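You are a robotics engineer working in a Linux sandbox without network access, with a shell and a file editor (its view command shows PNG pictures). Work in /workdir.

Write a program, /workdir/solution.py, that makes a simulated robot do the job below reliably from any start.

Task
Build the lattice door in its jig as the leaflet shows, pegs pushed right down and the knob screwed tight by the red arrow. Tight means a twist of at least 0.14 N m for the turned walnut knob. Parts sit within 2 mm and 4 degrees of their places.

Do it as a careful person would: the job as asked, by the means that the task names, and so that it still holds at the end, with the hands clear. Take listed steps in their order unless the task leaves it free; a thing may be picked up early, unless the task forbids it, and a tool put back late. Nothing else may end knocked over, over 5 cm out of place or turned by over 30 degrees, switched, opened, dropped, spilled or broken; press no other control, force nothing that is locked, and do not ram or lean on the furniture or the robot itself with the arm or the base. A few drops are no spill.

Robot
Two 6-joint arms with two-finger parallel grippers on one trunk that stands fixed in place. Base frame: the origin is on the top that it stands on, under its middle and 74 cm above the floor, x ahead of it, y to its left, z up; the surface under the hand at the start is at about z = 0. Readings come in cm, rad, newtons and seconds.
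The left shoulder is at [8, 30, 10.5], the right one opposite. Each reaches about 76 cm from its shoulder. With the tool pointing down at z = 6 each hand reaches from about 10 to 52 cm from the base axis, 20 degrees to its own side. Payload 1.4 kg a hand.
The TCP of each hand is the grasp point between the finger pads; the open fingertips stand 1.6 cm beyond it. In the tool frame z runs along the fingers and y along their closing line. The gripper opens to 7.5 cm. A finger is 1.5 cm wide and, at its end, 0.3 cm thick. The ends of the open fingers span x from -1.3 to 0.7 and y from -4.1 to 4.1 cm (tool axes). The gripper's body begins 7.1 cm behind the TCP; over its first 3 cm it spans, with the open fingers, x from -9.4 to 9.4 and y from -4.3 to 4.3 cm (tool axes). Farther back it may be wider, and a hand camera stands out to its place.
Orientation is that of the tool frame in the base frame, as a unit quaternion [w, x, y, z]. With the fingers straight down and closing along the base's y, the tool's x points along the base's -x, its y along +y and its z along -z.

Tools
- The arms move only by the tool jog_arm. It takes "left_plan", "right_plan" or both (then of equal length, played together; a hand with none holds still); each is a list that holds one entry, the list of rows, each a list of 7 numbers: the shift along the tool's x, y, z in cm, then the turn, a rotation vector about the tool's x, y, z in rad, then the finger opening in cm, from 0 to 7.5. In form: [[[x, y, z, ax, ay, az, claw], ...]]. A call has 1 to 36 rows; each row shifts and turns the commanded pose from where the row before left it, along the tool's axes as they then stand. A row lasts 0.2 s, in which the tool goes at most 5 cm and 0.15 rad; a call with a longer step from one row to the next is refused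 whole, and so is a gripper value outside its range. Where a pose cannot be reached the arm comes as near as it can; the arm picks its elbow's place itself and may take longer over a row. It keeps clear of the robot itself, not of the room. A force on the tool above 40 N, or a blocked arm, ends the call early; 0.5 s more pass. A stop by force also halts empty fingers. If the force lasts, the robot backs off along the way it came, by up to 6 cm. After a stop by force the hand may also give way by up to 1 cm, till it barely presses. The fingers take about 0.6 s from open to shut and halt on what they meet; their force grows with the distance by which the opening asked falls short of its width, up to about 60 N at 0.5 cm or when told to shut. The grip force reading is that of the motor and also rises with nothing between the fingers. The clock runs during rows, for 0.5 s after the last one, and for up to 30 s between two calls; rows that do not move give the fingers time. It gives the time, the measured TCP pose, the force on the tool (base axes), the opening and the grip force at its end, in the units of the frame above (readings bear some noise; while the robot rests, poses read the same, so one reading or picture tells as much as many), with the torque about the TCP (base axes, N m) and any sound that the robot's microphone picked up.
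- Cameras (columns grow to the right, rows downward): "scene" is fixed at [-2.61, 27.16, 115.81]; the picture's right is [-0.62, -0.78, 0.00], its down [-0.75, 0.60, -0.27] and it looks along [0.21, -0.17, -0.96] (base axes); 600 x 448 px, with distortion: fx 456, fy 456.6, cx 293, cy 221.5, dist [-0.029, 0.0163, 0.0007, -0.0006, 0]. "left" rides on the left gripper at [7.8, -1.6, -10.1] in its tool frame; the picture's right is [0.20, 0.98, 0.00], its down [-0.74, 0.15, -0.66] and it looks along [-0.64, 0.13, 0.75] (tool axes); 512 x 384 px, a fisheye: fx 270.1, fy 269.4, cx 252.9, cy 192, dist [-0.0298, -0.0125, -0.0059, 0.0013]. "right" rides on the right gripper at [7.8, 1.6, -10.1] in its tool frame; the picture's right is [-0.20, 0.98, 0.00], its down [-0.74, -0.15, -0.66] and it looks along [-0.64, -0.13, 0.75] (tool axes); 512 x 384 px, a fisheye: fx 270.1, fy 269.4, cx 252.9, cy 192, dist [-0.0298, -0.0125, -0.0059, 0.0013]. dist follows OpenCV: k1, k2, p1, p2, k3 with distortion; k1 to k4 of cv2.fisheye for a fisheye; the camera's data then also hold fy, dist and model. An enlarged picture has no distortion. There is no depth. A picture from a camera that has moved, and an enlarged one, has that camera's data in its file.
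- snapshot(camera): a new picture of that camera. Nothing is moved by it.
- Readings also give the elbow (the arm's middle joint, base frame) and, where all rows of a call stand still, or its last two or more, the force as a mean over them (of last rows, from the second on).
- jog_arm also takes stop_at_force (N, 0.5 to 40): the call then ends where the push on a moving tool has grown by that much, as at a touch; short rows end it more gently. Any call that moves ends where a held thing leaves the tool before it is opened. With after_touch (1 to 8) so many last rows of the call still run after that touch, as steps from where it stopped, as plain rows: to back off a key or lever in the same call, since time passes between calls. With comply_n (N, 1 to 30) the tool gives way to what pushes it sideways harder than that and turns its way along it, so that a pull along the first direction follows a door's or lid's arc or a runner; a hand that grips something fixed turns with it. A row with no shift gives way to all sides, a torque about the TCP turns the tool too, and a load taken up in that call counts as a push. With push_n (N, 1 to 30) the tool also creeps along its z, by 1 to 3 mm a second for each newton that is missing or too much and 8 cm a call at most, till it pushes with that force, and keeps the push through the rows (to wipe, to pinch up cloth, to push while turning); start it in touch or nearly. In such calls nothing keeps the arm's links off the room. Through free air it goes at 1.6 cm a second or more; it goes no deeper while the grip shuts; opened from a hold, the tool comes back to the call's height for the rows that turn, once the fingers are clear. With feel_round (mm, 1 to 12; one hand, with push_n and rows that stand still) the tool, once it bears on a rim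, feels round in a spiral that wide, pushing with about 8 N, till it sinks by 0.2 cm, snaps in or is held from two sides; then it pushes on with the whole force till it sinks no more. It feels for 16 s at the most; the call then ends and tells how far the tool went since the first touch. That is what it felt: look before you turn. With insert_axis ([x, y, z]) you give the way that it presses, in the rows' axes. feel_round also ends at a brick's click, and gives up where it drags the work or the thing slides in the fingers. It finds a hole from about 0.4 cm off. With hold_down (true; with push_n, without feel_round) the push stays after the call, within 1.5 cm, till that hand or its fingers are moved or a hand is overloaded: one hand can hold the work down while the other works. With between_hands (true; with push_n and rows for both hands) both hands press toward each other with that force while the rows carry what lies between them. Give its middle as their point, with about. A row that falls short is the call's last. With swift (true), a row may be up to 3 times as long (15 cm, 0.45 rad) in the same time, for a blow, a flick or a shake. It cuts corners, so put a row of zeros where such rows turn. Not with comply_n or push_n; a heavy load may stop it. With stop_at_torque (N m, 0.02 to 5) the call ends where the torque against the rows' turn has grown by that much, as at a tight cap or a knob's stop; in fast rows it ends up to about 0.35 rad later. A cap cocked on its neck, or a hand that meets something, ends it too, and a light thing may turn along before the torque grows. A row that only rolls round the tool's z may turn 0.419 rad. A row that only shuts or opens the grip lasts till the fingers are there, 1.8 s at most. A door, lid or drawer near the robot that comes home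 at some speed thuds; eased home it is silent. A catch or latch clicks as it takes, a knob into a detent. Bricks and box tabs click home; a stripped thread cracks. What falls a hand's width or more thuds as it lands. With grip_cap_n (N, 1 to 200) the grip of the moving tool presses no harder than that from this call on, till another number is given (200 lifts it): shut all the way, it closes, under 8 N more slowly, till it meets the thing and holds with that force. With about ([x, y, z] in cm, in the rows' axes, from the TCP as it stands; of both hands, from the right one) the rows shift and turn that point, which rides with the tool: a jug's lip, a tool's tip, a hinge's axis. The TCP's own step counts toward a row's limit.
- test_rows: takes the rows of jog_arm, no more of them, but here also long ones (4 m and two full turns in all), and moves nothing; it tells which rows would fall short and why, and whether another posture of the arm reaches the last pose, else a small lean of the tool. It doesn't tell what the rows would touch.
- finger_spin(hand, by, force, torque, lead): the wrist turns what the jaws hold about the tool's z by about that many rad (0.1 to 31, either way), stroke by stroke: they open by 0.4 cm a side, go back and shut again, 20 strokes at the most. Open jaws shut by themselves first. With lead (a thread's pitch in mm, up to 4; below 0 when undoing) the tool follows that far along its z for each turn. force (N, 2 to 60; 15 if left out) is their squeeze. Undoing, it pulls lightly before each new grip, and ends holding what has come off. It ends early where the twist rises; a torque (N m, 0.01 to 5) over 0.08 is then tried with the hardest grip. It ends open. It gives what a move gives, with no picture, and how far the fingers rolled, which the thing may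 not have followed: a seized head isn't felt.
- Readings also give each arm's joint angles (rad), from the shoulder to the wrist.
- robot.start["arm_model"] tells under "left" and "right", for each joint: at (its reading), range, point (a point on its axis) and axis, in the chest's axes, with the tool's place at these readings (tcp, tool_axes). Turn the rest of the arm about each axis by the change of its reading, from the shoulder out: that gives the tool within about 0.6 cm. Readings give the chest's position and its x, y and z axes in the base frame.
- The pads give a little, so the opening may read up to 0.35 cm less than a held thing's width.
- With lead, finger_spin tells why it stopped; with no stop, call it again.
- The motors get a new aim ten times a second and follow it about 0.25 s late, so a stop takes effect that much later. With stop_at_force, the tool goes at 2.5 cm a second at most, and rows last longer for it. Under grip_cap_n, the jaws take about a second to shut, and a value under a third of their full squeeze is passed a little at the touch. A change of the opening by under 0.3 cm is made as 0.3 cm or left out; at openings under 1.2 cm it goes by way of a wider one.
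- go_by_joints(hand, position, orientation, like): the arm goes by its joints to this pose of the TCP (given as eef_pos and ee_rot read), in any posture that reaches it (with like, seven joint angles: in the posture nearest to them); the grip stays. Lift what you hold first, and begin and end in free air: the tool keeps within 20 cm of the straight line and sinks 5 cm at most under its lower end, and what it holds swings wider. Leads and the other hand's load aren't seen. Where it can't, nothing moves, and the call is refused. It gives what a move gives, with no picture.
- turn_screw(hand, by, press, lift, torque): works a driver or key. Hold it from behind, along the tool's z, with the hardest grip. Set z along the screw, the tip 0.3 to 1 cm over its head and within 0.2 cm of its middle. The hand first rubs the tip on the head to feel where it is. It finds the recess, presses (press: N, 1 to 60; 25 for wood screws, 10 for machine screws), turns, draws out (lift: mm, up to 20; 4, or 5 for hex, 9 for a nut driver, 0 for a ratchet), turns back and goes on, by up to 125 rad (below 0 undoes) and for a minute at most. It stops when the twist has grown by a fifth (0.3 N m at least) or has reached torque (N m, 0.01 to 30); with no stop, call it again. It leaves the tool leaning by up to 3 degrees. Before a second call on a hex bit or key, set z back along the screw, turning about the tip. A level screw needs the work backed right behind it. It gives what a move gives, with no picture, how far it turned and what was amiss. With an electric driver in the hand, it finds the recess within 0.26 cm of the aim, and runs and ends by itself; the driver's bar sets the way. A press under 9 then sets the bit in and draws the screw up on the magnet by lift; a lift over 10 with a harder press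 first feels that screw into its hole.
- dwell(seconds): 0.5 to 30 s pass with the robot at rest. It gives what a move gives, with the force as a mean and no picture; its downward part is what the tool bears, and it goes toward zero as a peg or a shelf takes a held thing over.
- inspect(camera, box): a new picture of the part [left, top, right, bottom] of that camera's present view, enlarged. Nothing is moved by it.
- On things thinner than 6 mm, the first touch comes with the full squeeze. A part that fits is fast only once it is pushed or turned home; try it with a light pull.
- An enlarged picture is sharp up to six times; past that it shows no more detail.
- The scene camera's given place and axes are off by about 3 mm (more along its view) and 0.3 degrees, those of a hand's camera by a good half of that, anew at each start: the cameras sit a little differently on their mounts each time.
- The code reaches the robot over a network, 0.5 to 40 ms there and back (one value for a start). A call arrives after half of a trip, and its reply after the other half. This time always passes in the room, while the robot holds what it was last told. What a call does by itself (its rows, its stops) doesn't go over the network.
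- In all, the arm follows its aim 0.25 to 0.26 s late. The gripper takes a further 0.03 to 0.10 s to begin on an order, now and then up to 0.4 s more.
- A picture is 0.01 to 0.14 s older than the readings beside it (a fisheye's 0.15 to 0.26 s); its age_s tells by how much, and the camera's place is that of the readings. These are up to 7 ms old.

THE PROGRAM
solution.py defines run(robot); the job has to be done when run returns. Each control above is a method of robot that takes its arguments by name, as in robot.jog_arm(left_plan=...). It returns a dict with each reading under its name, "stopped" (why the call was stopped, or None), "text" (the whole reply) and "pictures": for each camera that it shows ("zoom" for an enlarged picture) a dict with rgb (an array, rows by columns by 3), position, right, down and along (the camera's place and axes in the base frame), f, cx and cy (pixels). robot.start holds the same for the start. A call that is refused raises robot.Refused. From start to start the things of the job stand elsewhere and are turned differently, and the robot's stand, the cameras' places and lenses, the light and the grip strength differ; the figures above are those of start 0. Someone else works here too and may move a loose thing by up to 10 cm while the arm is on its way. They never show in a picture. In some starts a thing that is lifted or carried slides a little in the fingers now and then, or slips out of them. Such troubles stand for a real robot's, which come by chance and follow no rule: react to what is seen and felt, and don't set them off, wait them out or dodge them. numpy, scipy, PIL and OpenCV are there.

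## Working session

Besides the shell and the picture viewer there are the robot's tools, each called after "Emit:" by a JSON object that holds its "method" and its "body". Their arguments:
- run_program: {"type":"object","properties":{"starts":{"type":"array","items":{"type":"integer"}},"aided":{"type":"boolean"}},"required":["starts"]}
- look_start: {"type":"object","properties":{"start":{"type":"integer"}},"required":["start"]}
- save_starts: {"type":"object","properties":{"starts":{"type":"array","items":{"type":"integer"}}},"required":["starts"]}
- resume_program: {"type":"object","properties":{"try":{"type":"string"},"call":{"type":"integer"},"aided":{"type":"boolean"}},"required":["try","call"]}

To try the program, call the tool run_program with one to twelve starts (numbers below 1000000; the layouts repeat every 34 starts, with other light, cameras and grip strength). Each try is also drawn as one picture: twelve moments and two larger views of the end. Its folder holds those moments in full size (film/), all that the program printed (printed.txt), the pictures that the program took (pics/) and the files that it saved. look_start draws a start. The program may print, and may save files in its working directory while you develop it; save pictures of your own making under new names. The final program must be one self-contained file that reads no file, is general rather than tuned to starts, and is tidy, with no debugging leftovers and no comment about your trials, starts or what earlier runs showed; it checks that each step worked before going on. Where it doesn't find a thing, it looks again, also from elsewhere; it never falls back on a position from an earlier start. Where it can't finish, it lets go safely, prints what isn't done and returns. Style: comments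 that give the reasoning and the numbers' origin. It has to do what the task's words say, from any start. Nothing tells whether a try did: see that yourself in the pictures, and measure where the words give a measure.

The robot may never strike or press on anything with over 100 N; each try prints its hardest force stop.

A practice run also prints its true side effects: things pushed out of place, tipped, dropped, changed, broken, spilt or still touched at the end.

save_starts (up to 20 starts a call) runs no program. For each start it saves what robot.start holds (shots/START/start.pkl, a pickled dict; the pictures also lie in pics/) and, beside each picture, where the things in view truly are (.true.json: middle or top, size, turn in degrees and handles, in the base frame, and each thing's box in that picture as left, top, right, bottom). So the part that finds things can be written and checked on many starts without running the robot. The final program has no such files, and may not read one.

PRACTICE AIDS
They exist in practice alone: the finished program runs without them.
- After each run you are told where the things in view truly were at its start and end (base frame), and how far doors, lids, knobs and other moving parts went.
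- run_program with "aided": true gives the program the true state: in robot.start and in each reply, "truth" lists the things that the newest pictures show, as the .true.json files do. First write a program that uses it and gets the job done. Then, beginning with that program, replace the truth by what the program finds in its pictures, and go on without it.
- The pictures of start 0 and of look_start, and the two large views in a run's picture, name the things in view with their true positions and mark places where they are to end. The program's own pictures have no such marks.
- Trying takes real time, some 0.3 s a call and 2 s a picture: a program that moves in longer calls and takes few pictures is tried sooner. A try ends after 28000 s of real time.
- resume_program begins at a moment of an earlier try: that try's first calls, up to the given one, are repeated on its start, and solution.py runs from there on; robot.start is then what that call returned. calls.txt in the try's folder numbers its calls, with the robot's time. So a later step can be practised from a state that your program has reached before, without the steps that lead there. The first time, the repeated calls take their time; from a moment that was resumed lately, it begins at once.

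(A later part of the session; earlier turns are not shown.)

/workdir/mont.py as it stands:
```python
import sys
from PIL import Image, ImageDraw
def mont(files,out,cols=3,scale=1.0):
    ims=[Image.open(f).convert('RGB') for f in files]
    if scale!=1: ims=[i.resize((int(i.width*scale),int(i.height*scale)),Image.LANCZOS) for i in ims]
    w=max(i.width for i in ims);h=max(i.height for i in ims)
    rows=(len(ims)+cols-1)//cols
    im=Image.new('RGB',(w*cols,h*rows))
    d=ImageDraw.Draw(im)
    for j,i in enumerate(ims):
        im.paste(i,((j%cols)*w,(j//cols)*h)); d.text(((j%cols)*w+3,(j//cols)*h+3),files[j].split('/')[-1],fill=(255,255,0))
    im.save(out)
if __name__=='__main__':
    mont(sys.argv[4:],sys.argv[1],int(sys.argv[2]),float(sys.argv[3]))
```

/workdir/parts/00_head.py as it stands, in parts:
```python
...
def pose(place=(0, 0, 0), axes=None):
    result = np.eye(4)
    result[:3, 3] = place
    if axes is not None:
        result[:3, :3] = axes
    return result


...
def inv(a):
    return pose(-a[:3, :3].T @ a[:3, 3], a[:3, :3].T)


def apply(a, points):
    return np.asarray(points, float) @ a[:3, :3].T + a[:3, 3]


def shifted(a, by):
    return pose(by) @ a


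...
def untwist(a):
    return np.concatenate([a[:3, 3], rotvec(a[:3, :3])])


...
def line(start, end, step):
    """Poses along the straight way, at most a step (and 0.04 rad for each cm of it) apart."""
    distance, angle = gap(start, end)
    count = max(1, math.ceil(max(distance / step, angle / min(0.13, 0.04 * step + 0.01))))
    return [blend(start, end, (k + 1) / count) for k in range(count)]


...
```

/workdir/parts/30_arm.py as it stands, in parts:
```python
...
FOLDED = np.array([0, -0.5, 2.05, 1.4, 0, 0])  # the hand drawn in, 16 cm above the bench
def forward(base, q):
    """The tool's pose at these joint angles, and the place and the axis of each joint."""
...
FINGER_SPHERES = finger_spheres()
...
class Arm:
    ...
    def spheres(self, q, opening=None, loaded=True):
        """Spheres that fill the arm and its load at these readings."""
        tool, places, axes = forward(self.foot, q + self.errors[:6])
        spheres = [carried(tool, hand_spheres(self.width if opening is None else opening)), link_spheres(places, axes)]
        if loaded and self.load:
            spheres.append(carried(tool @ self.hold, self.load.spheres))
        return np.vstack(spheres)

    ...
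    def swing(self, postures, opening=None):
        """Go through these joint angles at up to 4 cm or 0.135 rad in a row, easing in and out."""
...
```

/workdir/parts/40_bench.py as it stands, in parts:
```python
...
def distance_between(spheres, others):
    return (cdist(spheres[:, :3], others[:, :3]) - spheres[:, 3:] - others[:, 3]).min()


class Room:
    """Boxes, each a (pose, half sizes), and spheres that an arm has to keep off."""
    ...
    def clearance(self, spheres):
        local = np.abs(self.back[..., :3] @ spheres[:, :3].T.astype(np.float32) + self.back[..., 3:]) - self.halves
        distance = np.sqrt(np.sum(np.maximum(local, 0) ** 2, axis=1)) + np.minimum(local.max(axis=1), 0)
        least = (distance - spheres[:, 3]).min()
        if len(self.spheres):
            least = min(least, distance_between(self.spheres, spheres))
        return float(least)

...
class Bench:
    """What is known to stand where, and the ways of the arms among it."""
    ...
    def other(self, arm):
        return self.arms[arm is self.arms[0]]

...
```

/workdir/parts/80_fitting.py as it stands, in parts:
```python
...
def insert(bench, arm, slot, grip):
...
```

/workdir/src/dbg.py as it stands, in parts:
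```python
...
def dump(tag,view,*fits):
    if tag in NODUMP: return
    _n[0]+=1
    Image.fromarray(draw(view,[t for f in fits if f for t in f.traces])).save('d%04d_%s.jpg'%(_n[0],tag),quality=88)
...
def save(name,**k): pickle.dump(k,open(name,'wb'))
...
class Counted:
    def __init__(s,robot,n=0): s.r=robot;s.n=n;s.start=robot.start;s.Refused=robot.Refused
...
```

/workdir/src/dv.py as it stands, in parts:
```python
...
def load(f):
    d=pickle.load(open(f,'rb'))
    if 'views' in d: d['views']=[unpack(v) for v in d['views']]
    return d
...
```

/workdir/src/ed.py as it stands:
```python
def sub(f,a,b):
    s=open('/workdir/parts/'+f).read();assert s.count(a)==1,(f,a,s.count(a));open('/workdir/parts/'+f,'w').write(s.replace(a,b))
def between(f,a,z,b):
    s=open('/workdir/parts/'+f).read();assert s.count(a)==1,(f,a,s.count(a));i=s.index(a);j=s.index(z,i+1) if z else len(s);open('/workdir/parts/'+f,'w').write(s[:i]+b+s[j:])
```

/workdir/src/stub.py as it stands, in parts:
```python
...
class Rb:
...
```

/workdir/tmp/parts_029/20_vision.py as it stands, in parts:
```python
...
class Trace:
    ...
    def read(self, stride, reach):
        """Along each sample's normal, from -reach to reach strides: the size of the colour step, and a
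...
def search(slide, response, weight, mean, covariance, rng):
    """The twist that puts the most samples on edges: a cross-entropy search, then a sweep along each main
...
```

```bash
cd /workdir; sed -n 183,240p runs/031_start0/log.txt | cut -c1-200; ls runs/031_start0/*spin* runs/031_start14/*spin*; cat src/e12.py
```

```text
 315 CARRY knob right cost 1.5 +z [ 25.915 -25.503   2.15 ] [19.118  0.957  1.25 ]  spare 2.0  
 317   sight 0.68 71 [-0.192 -0.135 -0.011 -0.063 -0.081 -1.852] arm [-0.012 -0.011  0.056]
 318   sight 0.65 78 [-0.009 -0.021  0.001 -0.063  0.055 -2.154] arm [-0.016 -0.026 -0.003]
 319   grasp miss [-0.002 -0.009 -0.009  0.183  0.022 -0.055] sag [-0.005 -0.036 -0.085] 0.0
 319   width 2.62 2.8 60.2
 321   hold 0.67 55 [-0.055  0.023  0.033 -0.038  0.081  0.189] sd [0.015 0.005 0.021 0.16  0.163 0.568]
 323   hold 0.69 55 [-0.022 -0.04   0.013  0.172  0.085 -0.08 ] sd [0.016 0.005 0.022 0.163 0.171 0.723]
 325   set down [ 0.036 -0.023  0.2   -0.082 -0.015 -0.027]
 326 CARRY knob left cost 0.0 +z [19.154  0.934  1.25 ] None  spare 2.0  
 327   SYNC right [-0.203  0.01  -0.044  0.169 -0.273  0.559]
 329   sight 0.62 72 [ 0.015 -0.468  0.018 -0.264 -0.018 -3.331] arm [-0.005  0.032 -0.075]
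 330   sight 0.63 77 [ 0.003 -0.01  -0.    -0.095  0.066 -0.532] arm [-0.003  0.01   0.001]
 331   grasp miss [ 0.001 -0.044  0.024 -0.078  0.324  0.134] sag [ 0.026  0.019 -0.229] 0.0
 331   width 2.62 2.8 59.8
 333   hold 0.69 54 [ 0.094 -0.06  -0.031  0.129 -0.156  0.073] sd [0.014 0.005 0.021 0.165 0.139 0.577]
 336   watched True
 338   align 0.62 924 [ 0.    -0.    -0.005] [0.007 0.007 0.008 0.03  0.053 0.022]
 339   side 0.53 1071 [-0.094  0.008 -0.289] eye [-0.288 -0.727  0.624]
 339   hold 0.61 56 [ 0.027  0.005 -0.052 -0.147  0.066  0.008] sd [0.006 0.012 0.011 0.186 0.166 0.205]
 340   hold 0.62 106 [-0.018  0.056  0.049  0.133 -0.047 -0.087] sd [0.003 0.003 0.004 0.156 0.092 0.553]
 341   align 0.62 874 [0.012 0.016 0.02 ] [0.008 0.01  0.008 0.033 0.063 0.025]
 342   side 0.53 1048 [-0.003  0.    -0.004] eye [-0.282 -0.713  0.642]
 342   hold 0.62 51 [ 0.004  0.004  0.003 -0.124 -0.04   0.012] sd [0.006 0.012 0.012 0.184 0.164 0.205]
 342   hold 0.56 105 [-0.001 -0.003 -0.007  0.061 -0.007  0.121] sd [0.003 0.004 0.004 0.165 0.095 0.562]
 345    above [-1.   0.   9.8] far [0.  9.8] roll -0.1
 346          [0.9 0.  7.5] far [0.  7.5] roll 0.1
 347          [ 1.1 -0.   7.8] far [-0.   7.8] roll -0.1
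 349          [1.  0.  7.8] far [0.  7.8] roll -0.0
 350          [0.9 0.  7.8] far [0.  7.8] roll 0.0
 351          [0.7 0.  7.8] far [0.  7.8] roll 0.1
 351          [0.3 0.  7.8] far [0.  7.8] roll 0.2
 371   SPIN 657.9 7.47 [ 0.223  0.239 -0.025] fingers rolled: 1.745|strokes: 3
 395   SPIN 720.4 7.47 [ 0.115  0.182 -0.215] fingers rolled: 3.142|strokes: 3
 415   STOP left the grip shut on nothing
 415   SPIN 786.4 0.02 [0.078 0.293 3.077] fingers rolled: 1.047|strokes: 1|stopped: the grip shut on nothing
 417   STOP left the jaws are shut, and hold nothing
 417   SPIN 788.5 0.02 [0.078 0.293 3.077] fingers rolled: 0.0|strokes: 0|stopped: the jaws are shut, and hold nothing
 418   STOP left the jaws are shut, and hold nothing
 418   SPIN 790.5 0.02 [0.078 0.293 3.077] fingers rolled: 0.0|strokes: 0|stopped: the jaws are shut, and hold nothing
 419   STOP left the jaws are shut, and hold nothing
 419   SPIN 792.5 0.02 [0.078 0.293 3.077] fingers rolled: 0.0|strokes: 0|stopped: the jaws are shut, and hold nothing
 427   refit rail 0.48 473 [ 0.798  0.05  -0.041] [0.044 0.022]
 427   refit rail 0.55 409 [-0.719 -0.58  -0.117] [0.047 0.034]
 427   review 0.49 199 1 [[-0.9, 0.6, 6.2], [-1.0, 0.5, 5.0]]
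 427 TROUBLE the knob is not home
 428   SYNC left [-0.019 -0.025 -0.062 -0.075  0.317 -0.548]
 437 id [26.342 16.702  3.4  ] [('knob', '+z', 730, (375, 367, 0.2, np.float64(0.3))), ('knob', '+z', 723, (360, 376, 0.2, np.float64(0.3))), ('knob', '+z', 723, (361, 374, 0.2, np.float64(0.3))), ('k
 443 id [28.221 18.462  2.6  ] []
 443 [0, 0, 0, 2, 3, 4, 4, 1] peg+z(28,-21,2.3) sho+z(14,-26,0.6) bra+z(20,-33,0.6) peg+z(28,-37,1.4) peg+z(39,-26,2.3) peg+z(41,-20,2.3) bra+y(47,-17,0.2) lon+z(34,-5,1.5) sho+z(34,-8,1.5) sho+z(34,-
 458   SYNC left [ 0.005  0.106  0.116 -0.677  0.018  0.008]
 474 id [40.022  7.87   1.995] []
 480 id [26.464 16.786  3.171] [('knob', '+z', 719, (337, 388, 0.1, np.float64(0.2))), ('knob', '+z', 716, (395, 329, 0.1, np.float64(0.2))), ('knob', '+z', 709, (394, 329, 0.2, np.float64(0.2))), ('k
 480 [0, 0, 0, 2, 3, 4, 4, 1] peg+z(28,-21,2.3) sho+z(14,-26,0.6) bra+z(20,-33,0.6) peg+z(28,-37,1.4) peg+z(39,-26,2.3) peg+z(41,-20,2.3) bra+y(47,-17,0.2) lon+z(34,-5,1.5) sho+z(34,-8,1.5) sho+z(34,-
 480 TROUBLE no knob was to be had
 482 CARRY brace right cost 3.4 +y [ 46.88  -17.134   0.2  ] [19.118  0.957  0.6  ] RELAY spare 2.0  
 483   SYNC left [-0.128 -0.093 -0.048  0.207 -0.302  0.524]
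 484   sight 0.56 78 [ 0.147 -0.098  0.14   0.103 -0.117  0.027] arm [0.003 0.017 0.336]
 485   sight 0.52 78 [ 0.007 -0.04   0.01   0.078 -0.002  0.139] arm [-0.003 -0.015  0.101]
runs/031_start0/d0092_spin.jpg
runs/031_start0/d0093_spin.jpg
runs/031_start0/d0094_spin.jpg
runs/031_start0/d0095_spin.jpg
runs/031_start0/d0096_spin.jpg
runs/031_start0/d0097_spin.jpg
runs/031_start14/d0102_spin.jpg
runs/031_start14/d0103_spin.jpg
runs/031_start14/d0104_spin.jpg
runs/031_start14/d0105_spin.jpg
runs/031_start14/d0106_spin.jpg
runs/031_start14/d0107_spin.jpg
# frame, knob, then awkward things only
STEPS_ALL=STEPS
def build(bench):
    def guarded(f):
        for n in range(3):
            VIEWS.clear()
            try:
                if bench.setbacks: clear_hands(bench)
                while bench.hints: look_round(bench,bench.hints.pop())
                if f(): return
            except (Trouble,bench.robot.Refused) as t:
                log('TROUBLE',t);bench.setbacks+=1
    def put(slot):
        advance(bench,[slot]);return slot in bench.placed
    for slot in [s for k in (0,1,2,7) for s in STEPS[k]]: guarded(lambda:put(slot))
    def one():
        for thing in bench.loose:
            if thing.kind is KNOB: continue
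            takes=ways_to_take(bench,thing)
            if takes and (thing.kind.turns_left(thing.pose) or takes[0].cost>3):
                kind=thing.kind;anyhow=[Carry(g.cost,a,g) for g in kind.grips for a in bench.arms]
                c=detour(bench,thing,takes,anyhow,1) or detour(bench,thing,takes,anyhow,4)
                if not c: log('NOPLAN',kind.name,thing.place);continue
                _,arm,grip,spare,target,relay=c
                log("CARRY",kind.name,arm.name,"cost %.1f"%c.cost,face(thing),thing.place,target[:3,3],"RELAY"*bool(relay),"spare",spare,"resort"*all(grip is not g for g in kind.grips),"cant"*bool(grip.after))
                take(bench,arm,thing,grip,spare);grip=grip.after or grip
                if relay:
                    hand_over(bench,arm,grip,*relay);arm,grip=bench.other(arm),relay[1]
                set_down(bench,arm,grip,target);bench.setbacks=0
                return False
        return True
    for k in range(3): guarded(one)
    inventory(bench)
```

```bash
cd /workdir; cat src/dbg.py; cat build.py; ls runs/031_start0 | head -30; grep -n "finger_spin" runs/031_start0/calls.txt | cut -c1-300
```

```text
import pickle, time
from PIL import Image
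np.set_printoptions(precision=3,suppress=True,linewidth=200)
def draw(view,traces=(),k=1,gain=1.3):
    im=cv2.resize(np.clip(view.rgb*float(gain),0,255).astype(np.uint8),None,fx=k,fy=k,interpolation=cv2.INTER_CUBIC)
    for t in traces:
        if t.view is not view: continue
        ag=getattr(t,'agreed',np.ones(len(t.pixels)))
        for p,a in zip(t.pixels,ag):
            cv2.circle(im,tuple(int(round(x)) for x in ((p+.5)*k-.5)*16),16,(0,255,0) if a>.3 else (255,255,0) if a>.1 else (255,0,0),-1,cv2.LINE_AA,4)
    return im
_n=[0]
def dump(tag,view,*fits):
    if tag in NODUMP: return
    _n[0]+=1
    Image.fromarray(draw(view,[t for f in fits if f for t in f.traces])).save('d%04d_%s.jpg'%(_n[0],tag),quality=88)
def deg(six): return np.r_[six[:3],np.degrees(six[3:])]

VIEWS=[]
def keep_view(arm,view):
    view.arm=arm.name;view.number=len(VIEWS);view.q=arm.q;view.width=arm.width;VIEWS.append(view)
def pack(v):
    return dict(rgb=v.rgb,f=v.f,cx=v.centre[0],cy=v.centre[1],camera=v.camera,pal=(v.palette.offset,v.palette.gain,v.palette.doubt),balls=v.balls,
      blockers=[(1 if s is FINGERS[1] else -1 if s is FINGERS[-1] else 0,w,m) for s,w,m in v.blockers if s in (FINGERS[1],FINGERS[-1],PALM)],arm=v.arm,q=v.q,width=v.width,seed=tuple(getattr(v,'seed',())))
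def unpack(d):
    p=Palette();p.offset,p.gain,p.doubt=d['pal']
    v=View(d,d['camera'],p,[(FINGERS[k] if k else PALM,w,m) for k,w,m in d['blockers']]);v.balls=d['balls'];v.arm=d['arm'];v.q=d['q'];v.width=d['width'];v.seed=d.get('seed');return v
def save(name,**k): pickle.dump(k,open(name,'wb'))
_log=[None]
def log(*a):
    if _log[0] is None: _log[0]=open('log.txt','w');_log.append(time.time())
    print('%4d'%(time.time()-_log[1]),*a,file=_log[0],flush=True)

class Counted:
    def __init__(s,robot,n=0): s.r=robot;s.n=n;s.start=robot.start;s.Refused=robot.Refused
    def __getattr__(s,k):
        f=getattr(s.r,k)
        def g(**a):
            s.n+=1;return f(**a)
        return g
def _ids(robot):
    o={'robot':robot,'Bench':Bench,'Arm':Arm,'Thing':Thing,'Palette':Palette}
    for i,k in enumerate(KINDS): o['k%d'%i]=k
    for i,k in enumerate(s for st in STEPS for s in st): o['s%d'%i]=k
    return o
def checkpoint(bench,tag):
    robot=bench.arms[0].robot;ids={id(v):k for k,v in _ids(robot).items()}
    class P(pickle.Pickler):
        def persistent_id(s,o): return ids.get(id(o))
    for a in bench.arms: a.reply={k:v for k,v in a.reply.items() if k!='pictures'}
    with open('cp_%d.pkl'%robot.n,'wb') as f: P(f).dump(bench)
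    log('CHECKPOINT',robot.n,tag)
def restore(robot,path):
    ids=_ids(robot)
    class U(pickle.Unpickler):
        def persistent_load(s,k): return ids[k]
    if robot is not None: robot.n=int(path.split('_')[-1][:-4])
    return U(open(path,'rb')).load()
def face(t):
    up=t.pose[2,:3];k=np.abs(up).argmax();return ('+' if up[k]>0 else '-')+'xyz'[k]
def inventory(bench):
    log([sum(t.kind is k for t in bench.loose) for k in KINDS],' '.join('%s%s(%.0f,%.0f,%.1f)'%(t.kind.name[:3],face(t),*t.place) for t in bench.loose))
NODUMP=('align','spot','mount','side')
import glob,sys,re
src=''.join(open(f).read() for f in sorted(glob.glob('/workdir/parts/*.py')))
args=sys.argv[1:]
if args and args[0]=='final':
    src=''.join(l for l in src.splitlines(True) if '#DBG' not in l)
else:
    src+='\n'+open('/workdir/src/dbg.py').read()
    for a in args: src+='\n'+open(a).read()
open('/workdir/solution.py','w').write(src.rstrip()+'\n')
compile(src,'solution.py','exec')
calls.txt
cp_167.pkl
d0001_id.jpg
d0002_id.jpg
d0003_id.jpg
d0004_id.jpg
d0005_id.jpg
d0006_id.jpg
d0007_id.jpg
d0008_id.jpg
d0009_id.jpg
d0010_id.jpg
d0011_id.jpg
d0012_id.jpg
d0013_id.jpg
d0014_id.jpg
d0015_id.jpg
d0016_id.jpg
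d0017_id.jpg
d0018_id.jpg
d0019_sight.jpg
d0020_sight.jpg
d0021_hold.jpg
d0022_hold.jpg
d0023_hold.jpg
d0024_hold.jpg
d0025_hold.jpg
d0026_hold.jpg
d0027_hold.jpg
d0028_hold.jpg
418:418 657.9 s finger_spin
420:420 720.4 s finger_spin
422:422 786.4 s finger_spin
424:424 788.5 s finger_spin
426:426 790.5 s finger_spin
428:428 792.5 s finger_spin
```

```bash
cd /workdir; python3 mont.py tmp/m.png 3 1 runs/031_start0/d009[2-4]_spin.jpg runs/031_start14/d010[2-3]_spin.jpg; sed -n 222,238p runs/031_start14/log.txt | cut -c1-200; sed -n 410,420p runs/031_start0/calls.txt; ls runs/031_start0 | tail -8
```

```text
 455   watched True
 457   align 0.59 826 [ 0.032 -0.026  0.07 ] [0.008 0.009 0.009 0.035 0.054 0.023]
 458   side 0.58 999 [-0.043 -0.037 -0.127] eye [-0.289 -0.725  0.625]
 458   hold 0.75 49 [-0.115  0.003 -0.124 -0.123 -0.253 -0.006] sd [0.006 0.012 0.011 0.182 0.154 0.205]
 458   hold 0.59 105 [ 0.003 -0.01  -0.007 -0.18  -0.036  0.154] sd [0.003 0.004 0.004 0.172 0.096 0.566]
 460   align 0.60 766 [0.002 0.093 0.075] [0.009 0.011 0.009 0.038 0.064 0.026]
 461   side 0.59 965 [ 0.001 -0.008 -0.009] eye [-0.283 -0.711  0.644]
 461   hold 0.67 49 [-0.013  0.001  0.03  -0.048 -0.008 -0.001] sd [0.006 0.012 0.012 0.182 0.157 0.205]
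 461   hold 0.53 104 [-0.003  0.    -0.004 -0.004 -0.038  0.113] sd [0.003 0.005 0.004 0.191 0.102 0.567]
 463    above [ 0.6 -0.  10.6] far [-0.  10.6] roll -0.1
 464          [ 0.4 -0.   6.8] far [-0.   6.8] roll -0.1
 466          [ 0.8 -0.   6.6] far [-0.   6.6] roll -0.3
 467          [ 1.4 -0.   6. ] far [-0.  6.] roll -0.4
 469          [ 1.7 -0.   5.8] far [-0.   5.8] roll -0.5
 471          [ 1.4 -0.   6. ] far [-0.  6.] roll -0.7
 472          [ 1.2 -0.   6.1] far [-0.   6.1] roll -0.7
 495   SPIN 907.1 7.45 [-0.514 -0.376 -0.999] the left forearm leant on something, up to 7 N|fingers rolled: 3.857|strokes: 5
410 576.6 s jog_arm
411 577.5 s jog_arm
412 579.2 s jog_arm
413 581.8 s jog_arm
414 584.3 s jog_arm
415 586.8 s jog_arm
416 589.4 s jog_arm
417 590.5 s jog_arm
418 657.9 s finger_spin
419 657.9 s inspect
420 720.4 s finger_spin
d0112_hold.jpg
film
film.png
log.txt
pics
printed.txt
scan.pkl
solution.py
```

View /workdir/tmp/m.png

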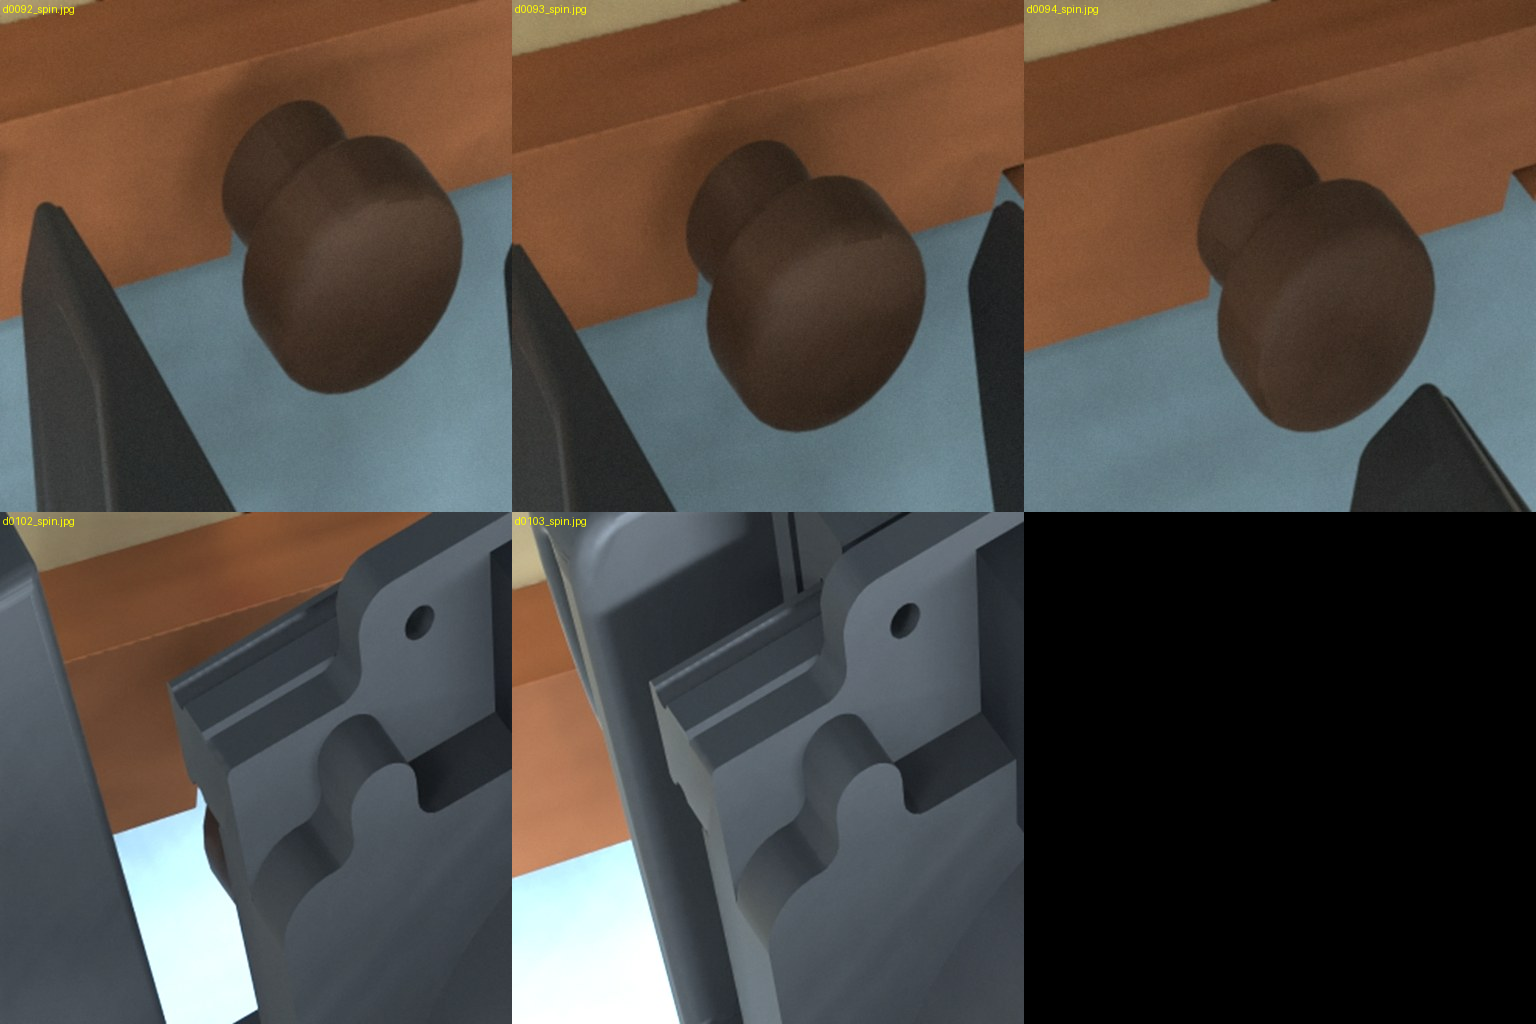

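```bash
cd /workdir; cat > src/e13.py <<'E'
import json
def run(robot):
    bench=Bench(robot);rng=np.random.default_rng(int(abs(robot.start['left_eef_pos'][0])*1000));R,L=bench.arms;out=[]
    def rows(arm,qs):
        aims=[forward(arm.base,q)[0] for q in qs]
        return [[untwist(inv(a)@b).tolist()+[arm.opening] for a,b in zip([arm.aim]+aims,aims)]]
    def rand(arm):
        while True:
            q=rng.uniform([-2,-1.0,0.8,-0.8,-0.9,-1.9],[2,0.9,2.9,1.5,0.9,1.9]);t=forward(arm.base,q)[0]
            if t[2,2]<-0.3 and 0<t[2,3]<30 and t[0,3]>-10: return q
    for a in bench.arms: a.swing([a.q,FOLDED+a.side*0.8*np.eye(6)[0]])
    def bodyroom():
        boxes=[]
        for a in bench.arms: boxes+=[(pose(a.foot*[1,1,0]),(4.4,4.4,16))]
        pole=pose((-2,-1,0));boxes+=[(pole,(5.3,5.3,5)),(shifted(pole,-1.5*X),(5,4.5,60))]
        return Room(boxes)
    room=bodyroom()
    for n in range(500):
        arm=bench.arms[n%2]
        while True:
            q=rand(arm);c=room.clearance(arm.spheres(q))
            if -1<c<7 and distance_between(arm.spheres(q),bench.other(arm).spheres(bench.other(arm).q))>10: break
        via=np.array([q[0],*FOLDED[1:5],q[5]]);via[1]=-0.3;via[2]=1.6
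        qs=[via]+list(np.linspace(via,q,7)[1:])
        try: t=robot.test_rows(**{arm.name+'_plan':rows(arm,qs)})['text']
        except robot.Refused as e: t='REF '+str(e)
        out.append(('body',arm.name,np.array(qs).tolist(),t))
        if n<6: print(c,t)
    for n in range(500):
        while True:
            a,b=rand(R),rand(L)
            if a[0]<0 or b[0]>0: continue
            c=distance_between(R.spheres(a),L.spheres(b))
            if 0<c<7 and min(room.clearance(R.spheres(a)),room.clearance(L.spheres(b)))>8: break
        va,vb=a-0.6*np.eye(6)[0],b+0.6*np.eye(6)[0]
        qa,qb=[va,a],[vb,b]
        try: t=robot.test_rows(right_plan=rows(R,qa),left_plan=rows(L,qb))['text']
        except robot.Refused as e: t='REF '+str(e)
        out.append(('arms',np.array(qa).tolist(),np.array(qb).tolist(),t))
        if n<6: print(c,t)
    json.dump(out,open('probe.json','w'))
E
python3 build.py src/e13.py
```

```text
(no output)
```

Emit:
{"method": "run_program", "body": {"starts": [0], "aided": true}}

```text
start 0: the simulator could not run this start; take another
```

```bash
cd /workdir; ls runs | tail -3; ls runs/032* 2>/dev/null; cat runs/032*/printed.txt 2>/dev/null | head -40
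```

```text
031_start22
031_start8
032_start0
log.txt
pics
printed.txt
solution.py
3.574411392211914 every row is in reach
4.259283130645752 every row is in reach
4.767417907714844 every row is in reach
4.14438533782959 every row is in reach
4.817743301391602 every row is in reach
4.82281494140625 every row is in reach
```

```bash
cd /workdir; cat >> src/dbg.py <<'E'
import signal, threading, os, sys
def watchdog(seconds):
    def boom(*a): raise SystemExit('watchdog')
    try: signal.signal(signal.SIGALRM,boom);signal.alarm(seconds)
    except ValueError: pass
    t=threading.Timer(seconds+20,lambda:os._exit(3));t.daemon=True;t.start()
E
python3 - <<'E'
exec(open('/workdir/src/ed.py').read())
s=open('/workdir/src/dbg.py').read()
s=s.replace("def __init__(s,robot,n=0): s.r=robot;","def __init__(s,robot,n=0,limit=2700): watchdog(limit);s.r=robot;")
open('/workdir/src/dbg.py','w').write(s)
E
cat > src/e13.py <<'E'
import json
def run(robot):
    watchdog(420);t0=time.time()
    bench=Bench(robot);rng=np.random.default_rng(int(abs(robot.start['left_eef_pos'][0])*1000));R,L=bench.arms;out=[]
    def rows(arm,qs):
        aims=[forward(arm.base,q)[0] for q in qs]
        return [[untwist(inv(a)@b).tolist()+[arm.opening] for a,b in zip([arm.aim]+aims,aims)]]
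    def rand():
        for _ in range(1000):
            q=rng.uniform([-2,-1.0,0.8,-0.8,-0.9,-1.9],[2,0.9,2.9,1.5,0.9,1.9]);t=forward(R.base,q)[0]
            if t[2,2]<-0.3 and 0<t[2,3]<30: break
        return q
    for a in bench.arms: a.swing([a.q,FOLDED+a.side*0.8*np.eye(6)[0]])
    boxes=[(pose(a.foot*[1,1,0]),(4.4,4.4,16)) for a in bench.arms]
    pole=pose((-2,-1,0));room=Room(boxes+[(pole,(5.3,5.3,5)),(shifted(pole,-1.5*X),(5,4.5,60))])
    far=lambda arm,q:np.delete(arm.spheres(q),[-12,-11,-10,-9,-8],axis=0)
    for n in range(400):
        if time.time()-t0>170: break
        arm=bench.arms[n%2]
        for _ in range(300):
            q=rand();c=room.clearance(far(arm,q))
            if -0.5<c<6 and distance_between(arm.spheres(q),bench.other(arm).spheres(bench.other(arm).q))>10: break
        via=np.array([q[0]*0.5,-0.2,1.6,1.4,0,q[5]])
        qs=[via]+list(np.linspace(via,q,5)[1:])
        try: t=robot.test_rows(**{arm.name+'_plan':rows(arm,qs)})['text']
        except robot.Refused as e: t='REF '+str(e)
        out.append(('body',arm.name,np.array(qs).tolist(),t))
        if n<4: print(c,t)
    json.dump(out,open('probe.json','w'))
    for n in range(400):
        if time.time()-t0>340: break
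        for _ in range(300):
            a,b=rand(),rand();a[0]=abs(a[0])*0.7;b[0]=-abs(b[0])*0.7
            c=distance_between(R.spheres(a),L.spheres(b))
            if 0<c<7 and min(room.clearance(far(R,a)),room.clearance(far(L,b)))>7: break
        qa,qb=[a-0.7*np.eye(6)[0],a],[b+0.7*np.eye(6)[0],b]
        try: t=robot.test_rows(right_plan=rows(R,qa),left_plan=rows(L,qb))['text']
        except robot.Refused as e: t='REF '+str(e)
        out.append(('arms',np.array(qa).tolist(),np.array(qb).tolist(),t))
        if n<4: print(c,t)
    json.dump(out,open('probe.json','w'))
E
python3 build.py src/e13.py; cat src/stub.py | head -30
```

```text
import sys,pickle,time,json,glob
sys.path.insert(0,'/workdir')
import solution as S
from solution import *
S.log=lambda *a:None
class Rb:
    def __init__(s,n): s.start=pickle.load(open(f'/workdir/shots/{n}/start.pkl','rb'))
def play(self,aims=(),opening=None,rest=1,**k):
    if opening is not None: self.opening=opening
    self.width=self.opening if not self.load else self.width
    aims=list(aims)
    if aims: self.aim=aims[-1];self.note(self.aim)
Arm.play=play
def blank(y0,n=0):
    b=Bench(Rb(n));b.jig=pose((34,y0,0));b.tray=pose((33,y0-30,0))
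    b.leaflet=(pose((60,y0+5,0),rot(0.52*Y))@pose((7.7,0,15)),(8,22,16))
    for a in b.arms: a.errors[:]=0;a.play([forward(a.base,b.home(a))[0]])
    return b
```

```bash
cd /workdir/tmp; cat > dry13.py <<'E'
import sys;sys.path.insert(0,'/workdir/src')
from stub import *
r=Rb(0);r.Refused=KeyError;r.test_rows=lambda **k:dict(text='ok')
t=time.time();S.run(r);print(time.time()-t)
E
timeout 200 python3 dry13.py
```

```text
5.958818244934082 ok
4.259283130645752 ok
3.830659866333008 ok
0.3244536399841307 ok
4.897278376915008 ok
2.885217075877738 ok
5.863342785411554 ok
6.2354071634505654 ok
4.873556613922119
```

Emit:
{"method": "run_program", "body": {"starts": [0,2], "aided": true}}

```text
start 0: the program ran to its end; ended at 22 s after 803 calls; force stops 0; side effects: none; picture: runs/033_start0/film.png
truly, at the start (base frame, cm): studded cherry stile middle [29.1, 36.9, 1.2], turned 4.0 degrees; cherry door rail middle [26.5, 51.0, 0.8], turned -175.0 degrees; plain cherry stile middle [36.3, 42.4, 0.8], turned -180.0 degrees; cherry door rail middle [26.8, 62.9, 0.8], turned -19.0 degrees; long lattice bar middle [49.7, 3.9, 0.6], turned -101.0 degrees; long lattice bar middle [33.5, -5.5, 1.5], turned 0.0 degrees; short lattice bar middle [33.5, -8.5, 1.5], turned 0.0 degrees; short lattice bar middle [14.1, -26.5, 0.6], turned 97.0 degrees; short lattice bar middle [33.5, -14.5, 1.5], turned 0.0 degrees; pointed walnut brace middle [45.6, -33.4, 0.6], turned -42.0 degrees; walnut peg middle [27.8, -22.0, 2.3], turned 179.0 degrees; pointed walnut brace middle [60.0, -17.2, 0.6], turned -79.0 degrees; walnut peg middle [27.7, -37.5, 1.4], turned -71.0 degrees; pointed walnut brace middle [46.6, -17.0, 0.2], turned 117.0 degrees; walnut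 peg middle [39.1, -26.5, 2.3], turned -90.0 degrees; pointed walnut brace middle [20.6, -34.0, 0.6], turned -42.0 degrees
truly, at the end (base frame, cm): studded cherry stile middle [29.1, 36.9, 1.2], turned 4.0 degrees; cherry door rail middle [26.5, 51.0, 0.8], turned -175.0 degrees; plain cherry stile middle [36.3, 42.4, 0.8], turned -180.0 degrees; cherry door rail middle [26.8, 62.9, 0.8], turned -19.0 degrees; long lattice bar middle [49.7, 3.9, 0.6], turned -101.0 degrees; long lattice bar middle [33.5, -5.5, 1.5], turned 0.0 degrees; short lattice bar middle [33.5, -8.5, 1.5], turned 0.0 degrees; short lattice bar middle [14.1, -26.5, 0.6], turned 97.0 degrees; short lattice bar middle [33.5, -14.5, 1.5], turned 0.0 degrees; pointed walnut brace middle [45.6, -33.4, 0.6], turned -42.0 degrees; walnut peg middle [27.8, -22.0, 2.3], turned 179.0 degrees; pointed walnut brace middle [60.0, -17.2, 0.6], turned -79.0 degrees; walnut peg middle [27.7, -37.5, 1.4], turned -71.0 degrees; pointed walnut brace middle [46.6, -17.0, 0.2], turned 117.0 degrees; walnut peg middle [39.1, -26.5, 2.3], turned -90.0 degrees; pointed walnut brace middle [20.6, -34.0, 0.6], turned -42.0 degrees
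5.958818244934082 every row is in reach
4.259283130645752 every row is in reach
3.830659866333008 every row is in reach
0.3244536399841307 left hand would fall short: row 5 (row 5: the arm would meet the robot's body; short by 7.5 cm and 0.175 rad; no clear posture reaches the last pose from here)
4.897278376915008 every row is in reach
2.885217075877738 every row is in reach
5.863342785411554 every row is in reach
6.2354071634505654 every row is in reach

start 2: the program ran to its end; ended at 26 s after 802 calls; force stops 0; side effects: none; picture: runs/033_start2/film.png
truly, at the start (base frame, cm): studded cherry stile middle [26.9, 41.5, 1.2], turned -4.0 degrees; cherry door rail middle [30.6, 53.1, 0.8], turned 180.0 degrees; plain cherry stile middle [33.8, 48.1, 0.8], turned -1.0 degrees; cherry door rail middle [29.8, 69.8, 0.8], turned -137.0 degrees; long lattice bar middle [49.1, -21.8, 0.6], turned 75.0 degrees; long lattice bar middle [33.5, -0.5, 1.5], turned 0.0 degrees; short lattice bar middle [33.5, -3.5, 1.5], turned 0.0 degrees; short lattice bar middle [31.2, -10.3, 1.5], turned -169.0 degrees; short lattice bar middle [12.0, 13.3, 0.6], turned 178.0 degrees; pointed walnut brace middle [33.7, -16.6, 1.5], turned 52.0 degrees; walnut peg middle [23.0, -20.1, 2.3], turned 28.0 degrees; pointed walnut brace middle [32.8, -26.7, 0.6], turned -173.0 degrees; walnut peg middle [35.8, -21.5, 2.3], turned -90.0 degrees; pointed walnut brace middle [55.4, -5.3, 0.6], turned -132.0 degrees; walnut peg middle [28.6, -29.6, 1.4], turned -136.0 degrees; pointed walnut brace middle [20.2, -5.4, 1.1], turned -1.0 degrees
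truly, at the end (base frame, cm): studded cherry stile middle [26.9, 41.5, 1.2], turned -4.0 degrees; cherry door rail middle [30.6, 53.1, 0.8], turned 180.0 degrees; plain cherry stile middle [33.8, 48.1, 0.8], turned -1.0 degrees; cherry door rail middle [29.8, 69.8, 0.8], turned -137.0 degrees; long lattice bar middle [49.1, -21.8, 0.6], turned 75.0 degrees; long lattice bar middle [33.5, -0.5, 1.5], turned 0.0 degrees; short lattice bar middle [33.5, -3.5, 1.5], turned 0.0 degrees; short lattice bar middle [31.2, -10.3, 1.5], turned -169.0 degrees; short lattice bar middle [12.0, 13.3, 0.6], turned 178.0 degrees; pointed walnut brace middle [33.7, -16.6, 1.5], turned 52.0 degrees; walnut peg middle [23.0, -20.1, 2.3], turned 28.0 degrees; pointed walnut brace middle [32.8, -26.7, 0.6], turned -173.0 degrees; walnut peg middle [35.8, -21.5, 2.3], turned -90.0 degrees; pointed walnut brace middle [55.4, -5.3, 0.6], turned -132.0 degrees; walnut peg middle [28.6, -29.6, 1.4], turned -136.0 degrees; walnut peg middle [39.3, -29.6, 1.4], turned 72.0 degrees
5.598924541473389 every row is in reach
3.5548315048217773 every row is in reach
-0.2097195930480957 right hand would fall short: row 5 (row 5: the arm would meet the robot's body; short by 2.7 cm and 0.105 rad; no clear posture reaches the last pose from here)
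0.6610720634460447 left hand would fall short: row 1, 2, 5 (row 1: joint 4 at its end (1 is at the shoulder); short by 28.4 cm and 0.349 rad; no clear posture reaches the last pose from here)
1.7469098153470832 every row is in reach
3.732800301344011 every row is in reach
4.13694007861937 every row is in reach
4.529827550928246 right hand would fall short: row 1 (row 1: joint 4 at its end (1 is at the shoulder); short by 9.7 cm and 0.995 rad; another posture of the arm reaches the last pose)
```

```bash
cd /workdir/tmp; cat > an13.py <<'E'
import sys,re;sys.path.insert(0,'/workdir/src')
from stub import *
r=Rb(0);b=Bench(r);R,L=b.arms
for a in b.arms: a.errors[:]=0
data=[]
for f in glob.glob('/workdir/runs/033_*/probe.json'): data+=json.load(open(f))
boxes=[(pose(a.foot*[1,1,0]),(4.4,4.4,16)) for a in b.arms]
pole=pose((-2,-1,0));boxes+=[(pole,(5.3,5.3,5)),(shifted(pole,-1.5*X),(5,4.5,60))]
nf=2*len(FINGER_SPHERES)
groups=dict(finger=slice(0,nf),plate=slice(nf,nf+20),motor=slice(nf+20,nf+24),cam=slice(nf+24,nf+30),upper=slice(-12,-9),fore=slice(-9,-2),wrist=slice(-2,None))
body=[];arms=[]
for k,*d,t in data:
    if k=='body':
        arm=R if d[0]=='right' else L;q=np.array(d[1][-1])
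        if 'joint' in t or 'row 1' in t: continue
        bad='would meet' in t
        s=arm.spheres(q)
        cs={(g,n):Room([boxes[i]]).clearance(s[sl]) for g,sl in groups.items() for n,i in (('base',int(arm is L)),('pole0',2),('pole',3)) if not(g=='upper' and n=='base')}
        m=min(cs,key=cs.get);body.append((bad,cs[m],m,q,arm.name,t))
    else:
        if 'joint' in t or 'row 1' in t or 'body' in t: continue
        sa,sb=R.spheres(np.array(d[0][-1])),L.spheres(np.array(d[1][-1]))
        cs={tuple((g,h)):distance_between(sa[x],sb[y]) for g,x in groups.items() for h,y in groups.items()}
        m=min(cs,key=cs.get);arms.append(('would meet' in t,cs[m],tuple(sorted(m)),t))
import collections
for lst in (body,arms):
    for m in sorted(set(e[2] for e in lst)):
        bad=sorted(round(e[1],1) for e in lst if e[2]==m and e[0]);ok=sorted(round(e[1],1) for e in lst if e[2]==m and not e[0])
        print(m,len(bad),'bad',[float(x) for x in bad[-6:]],len(ok),'ok',[float(x) for x in ok[:6]])
    print()
for e in sorted(body,key=lambda e:-e[1]):
    if e[0] and e[1]>2.5: print(round(e[1],1),e[2],e[3],e[4],e[5][28:120])
E
timeout 300 python3 an13.py | head -90
```

```text
('cam', 'base') 29 bad [2.4, 2.5, 2.6, 2.9, 3.0, 3.3] 220 ok [-0.5, -0.5, -0.4, -0.3, -0.3, -0.3]
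('cam', 'pole') 1 bad [0.7] 32 ok [-0.5, -0.4, 0.1, 0.2, 0.8, 1.0]
('cam', 'pole0') 2 bad [0.5, 0.8] 1 ok [3.4]
('finger', 'base') 47 bad [2.4, 3.3, 3.7, 4.2, 4.7, 5.1] 137 ok [-0.1, -0.1, 0.0, 0.0, 0.3, 0.4]
('finger', 'pole') 3 bad [0.2, 0.8, 1.5] 39 ok [-0.3, 0.2, 0.4, 0.5, 0.5, 0.6]
('finger', 'pole0') 5 bad [0.0, 0.1, 1.2, 1.2, 4.0] 10 ok [0.9, 1.1, 2.8, 3.0, 3.4, 3.7]
('fore', 'base') 0 bad [] 104 ok [1.1, 1.1, 1.2, 1.4, 1.5, 1.7]
('fore', 'pole') 1 bad [-0.4] 19 ok [-2.3, -1.7, 0.4, 0.5, 0.7, 1.5]
('motor', 'base') 1 bad [0.3] 1 ok [2.7]
('motor', 'pole') 0 bad [] 1 ok [4.3]
('plate', 'base') 2 bad [-0.1, 0.3] 4 ok [0.1, 1.6, 1.7, 3.2]
('plate', 'pole') 0 bad [] 5 ok [-0.1, 0.0, 0.4, 3.2, 3.2]
('upper', 'pole') 0 bad [] 14 ok [-0.7, -0.3, 0.5, 0.9, 1.1, 1.4]
('wrist', 'base') 9 bad [1.3, 1.4, 1.5, 1.8, 2.1, 3.5] 44 ok [-0.5, -0.3, 0.3, 0.5, 0.8, 0.8]
('wrist', 'pole') 1 bad [2.1] 16 ok [-0.4, 0.5, 0.8, 1.2, 1.5, 1.5]
('wrist', 'pole0') 1 bad [-0.3] 1 ok [2.5]

('cam', 'cam') 1 bad [1.3] 17 ok [1.3, 1.4, 1.5, 1.6, 1.7, 2.3]
('cam', 'finger') 0 bad [] 119 ok [0.0, 0.0, 0.1, 0.2, 0.2, 0.4]
('cam', 'fore') 3 bad [0.3, 0.5, 4.3] 18 ok [0.8, 0.8, 1.3, 1.8, 1.8, 1.9]
('cam', 'motor') 0 bad [] 4 ok [1.1, 1.2, 3.0, 5.7]
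('cam', 'plate') 0 bad [] 13 ok [0.3, 0.6, 0.6, 0.9, 2.9, 3.4]
('cam', 'upper') 0 bad [] 8 ok [0.4, 1.9, 2.3, 3.5, 4.7, 5.1]
('cam', 'wrist') 3 bad [0.1, 0.3, 3.4] 43 ok [0.8, 0.9, 1.1, 1.1, 1.4, 1.4]
('finger', 'finger') 0 bad [] 142 ok [0.0, 0.1, 0.3, 0.3, 0.4, 0.4]
('finger', 'fore') 4 bad [0.4, 1.3, 1.4, 2.0] 95 ok [0.0, 0.1, 0.2, 0.3, 0.3, 0.4]
('finger', 'motor') 0 bad [] 15 ok [0.6, 0.7, 0.8, 1.5, 1.9, 2.1]
('finger', 'plate') 0 bad [] 27 ok [0.2, 0.5, 0.9, 0.9, 1.1, 1.1]
('finger', 'upper') 0 bad [] 14 ok [2.3, 2.6, 3.4, 3.7, 4.0, 4.2]
('finger', 'wrist') 9 bad [0.3, 0.5, 0.7, 0.7, 0.9, 1.1] 135 ok [0.2, 0.2, 0.5, 0.6, 0.6, 0.7]
('fore', 'fore') 2 bad [0.8, 4.3] 9 ok [0.8, 1.5, 1.8, 2.2, 2.8, 3.4]
('fore', 'plate') 0 bad [] 4 ok [0.7, 1.8, 5.5, 6.6]
('fore', 'wrist') 2 bad [0.7, 1.2] 44 ok [0.2, 0.6, 0.6, 0.8, 1.2, 1.3]
('motor', 'wrist') 0 bad [] 1 ok [5.2]
('plate', 'plate') 0 bad [] 1 ok [5.7]
('plate', 'wrist') 1 bad [0.4] 11 ok [0.1, 1.4, 3.1, 3.8, 4.3, 4.7]
('upper', 'wrist') 1 bad [1.8] 10 ok [0.5, 0.6, 1.9, 2.2, 2.9, 4.6]
('wrist', 'wrist') 1 bad [1.7] 22 ok [0.4, 0.4, 1.4, 1.6, 2.0, 2.1]

5.1 ('finger', 'base') [-1.802  0.013  2.4    1.099 -0.198  1.608] right  row 5 (row 5: the arm would meet the robot's body; short by 0.4 cm and 0.017 rad; no clear 
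4.7 ('finger', 'base') [ 1.617  0.057  2.279  1.352 -0.245 -1.792] left row 5 (row 5: the arm would meet the robot's body; short by 3.1 cm and 0.105 rad; no clear p
4.2 ('finger', 'base') [-1.267  0.572  2.33   1.355  0.617 -1.683] right  row 5 (row 5: the arm would meet the robot's body; short by 1.5 cm and 0.07 rad; no clear p
4.0 ('finger', 'pole0') [-1.187  0.441  2.121  1.361  0.219 -0.167] left row 5 (row 5: the arm would meet the robot's body; short by 1.2 cm and 0.052 rad; no clear p
3.7 ('finger', 'base') [-1.788 -0.059  2.527  0.985 -0.18   1.1  ] right  row 5 (row 5: the arm would meet the robot's body; short by 2.9 cm and 0.122 rad; no clear 
3.5 ('wrist', 'base') [-1.282 -0.773  2.634  0.964  0.475  1.444] left row 5 (row 5: the arm would meet the robot's body; short by 1.2 cm and 0.035 rad; no clear p
3.3 ('cam', 'base') [ 1.725 -0.396  2.613  0.927  0.472  1.209] left row 5 (row 5: the arm would meet the robot's body; short by 2.5 cm and 0.105 rad; no clear p
3.3 ('finger', 'base') [-0.737  0.64   2.194  1.488  0.548  0.103] left row 5 (row 5: the arm would meet the robot's body; short by 3.5 cm and 0.227 rad; no clear p
3.0 ('cam', 'base') [-1.103 -0.225  2.734  0.68   0.739 -0.815] right  row 5 (row 5: the arm would meet the robot's body; short by 3.6 cm and 0.105 rad; no clear 
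2.9 ('cam', 'base') [-0.998 -0.389  2.739  0.818  0.726 -0.866] left row 5 (row 5: the arm would meet the robot's body; short by 3.2 cm and 0.087 rad; no clear p
2.6 ('cam', 'base') [ 1.185 -0.358  2.411  1.211 -0.452 -1.061] right  row 5 (row 5: the arm would meet the robot's body; short by 1.7 cm and 0.052 rad; no clear 
```

```bash
cd /workdir/tmp; cat > an13b.py <<'E'
exec(open('an13.py').read().split("import collections")[0])
from PIL import Image
def pts(arm,q,sl):
    return arm.spheres(q)[sl]
# plot top view and side view of ok hand points, and for bad ones the whole hand
im=np.zeros((1200,1800,3),np.uint8)+255
def P(p,k): 
    if k==0: return (int(450+ p[1]*9),int(350-p[0]*9))
    if k==1: return (int(450+ p[1]*9),int(1150-p[2]*9))
    return (int(1300+ p[0]*9),int(1150-p[2]*9))
for bad,c,m,q,name,t in body:
    arm=R if name=='right' else L
    tool,places,axes=forward(arm.base,q)
    if not bad:
        for p in (tool[:3,3],apply(tool,(-2.2,0,-4)),apply(tool,(-4.4,0,-8))):
            for k in range(3): cv2.circle(im,P(p,k),2,(0,160,0),-1)
for bad,c,m,q,name,t in body:
    arm=R if name=='right' else L
    tool,places,axes=forward(arm.base,q)
    sh=float(re.search(r'short by ([0-9.]+)',t).group(1)) if bad else 0
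    if bad and sh<4:
        for k in range(3):
            cv2.line(im,P(tool[:3,3],k),P(places[4],k),(255,0,0),1);cv2.line(im,P(places[3],k),P(places[4],k),(255,0,255),1);cv2.circle(im,P(tool[:3,3],k),3,(255,0,0),-1)
            cv2.circle(im,P(apply(tool,(8,0,-10.5)),k),3,(0,0,255),-1)
for y in (-30,30): cv2.circle(im,P((6,y,0),0),40,(0,0,0),1)
Image.fromarray(im).save('m.png')
print(open('/workdir/start0/pics/000_scene.png.json').read()[:300] if False else '')
print({k:v for k,v in r.start['arm_model'].items() if k not in('left','right')})
E
timeout 300 python3 an13b.py
```

```text
{}
```

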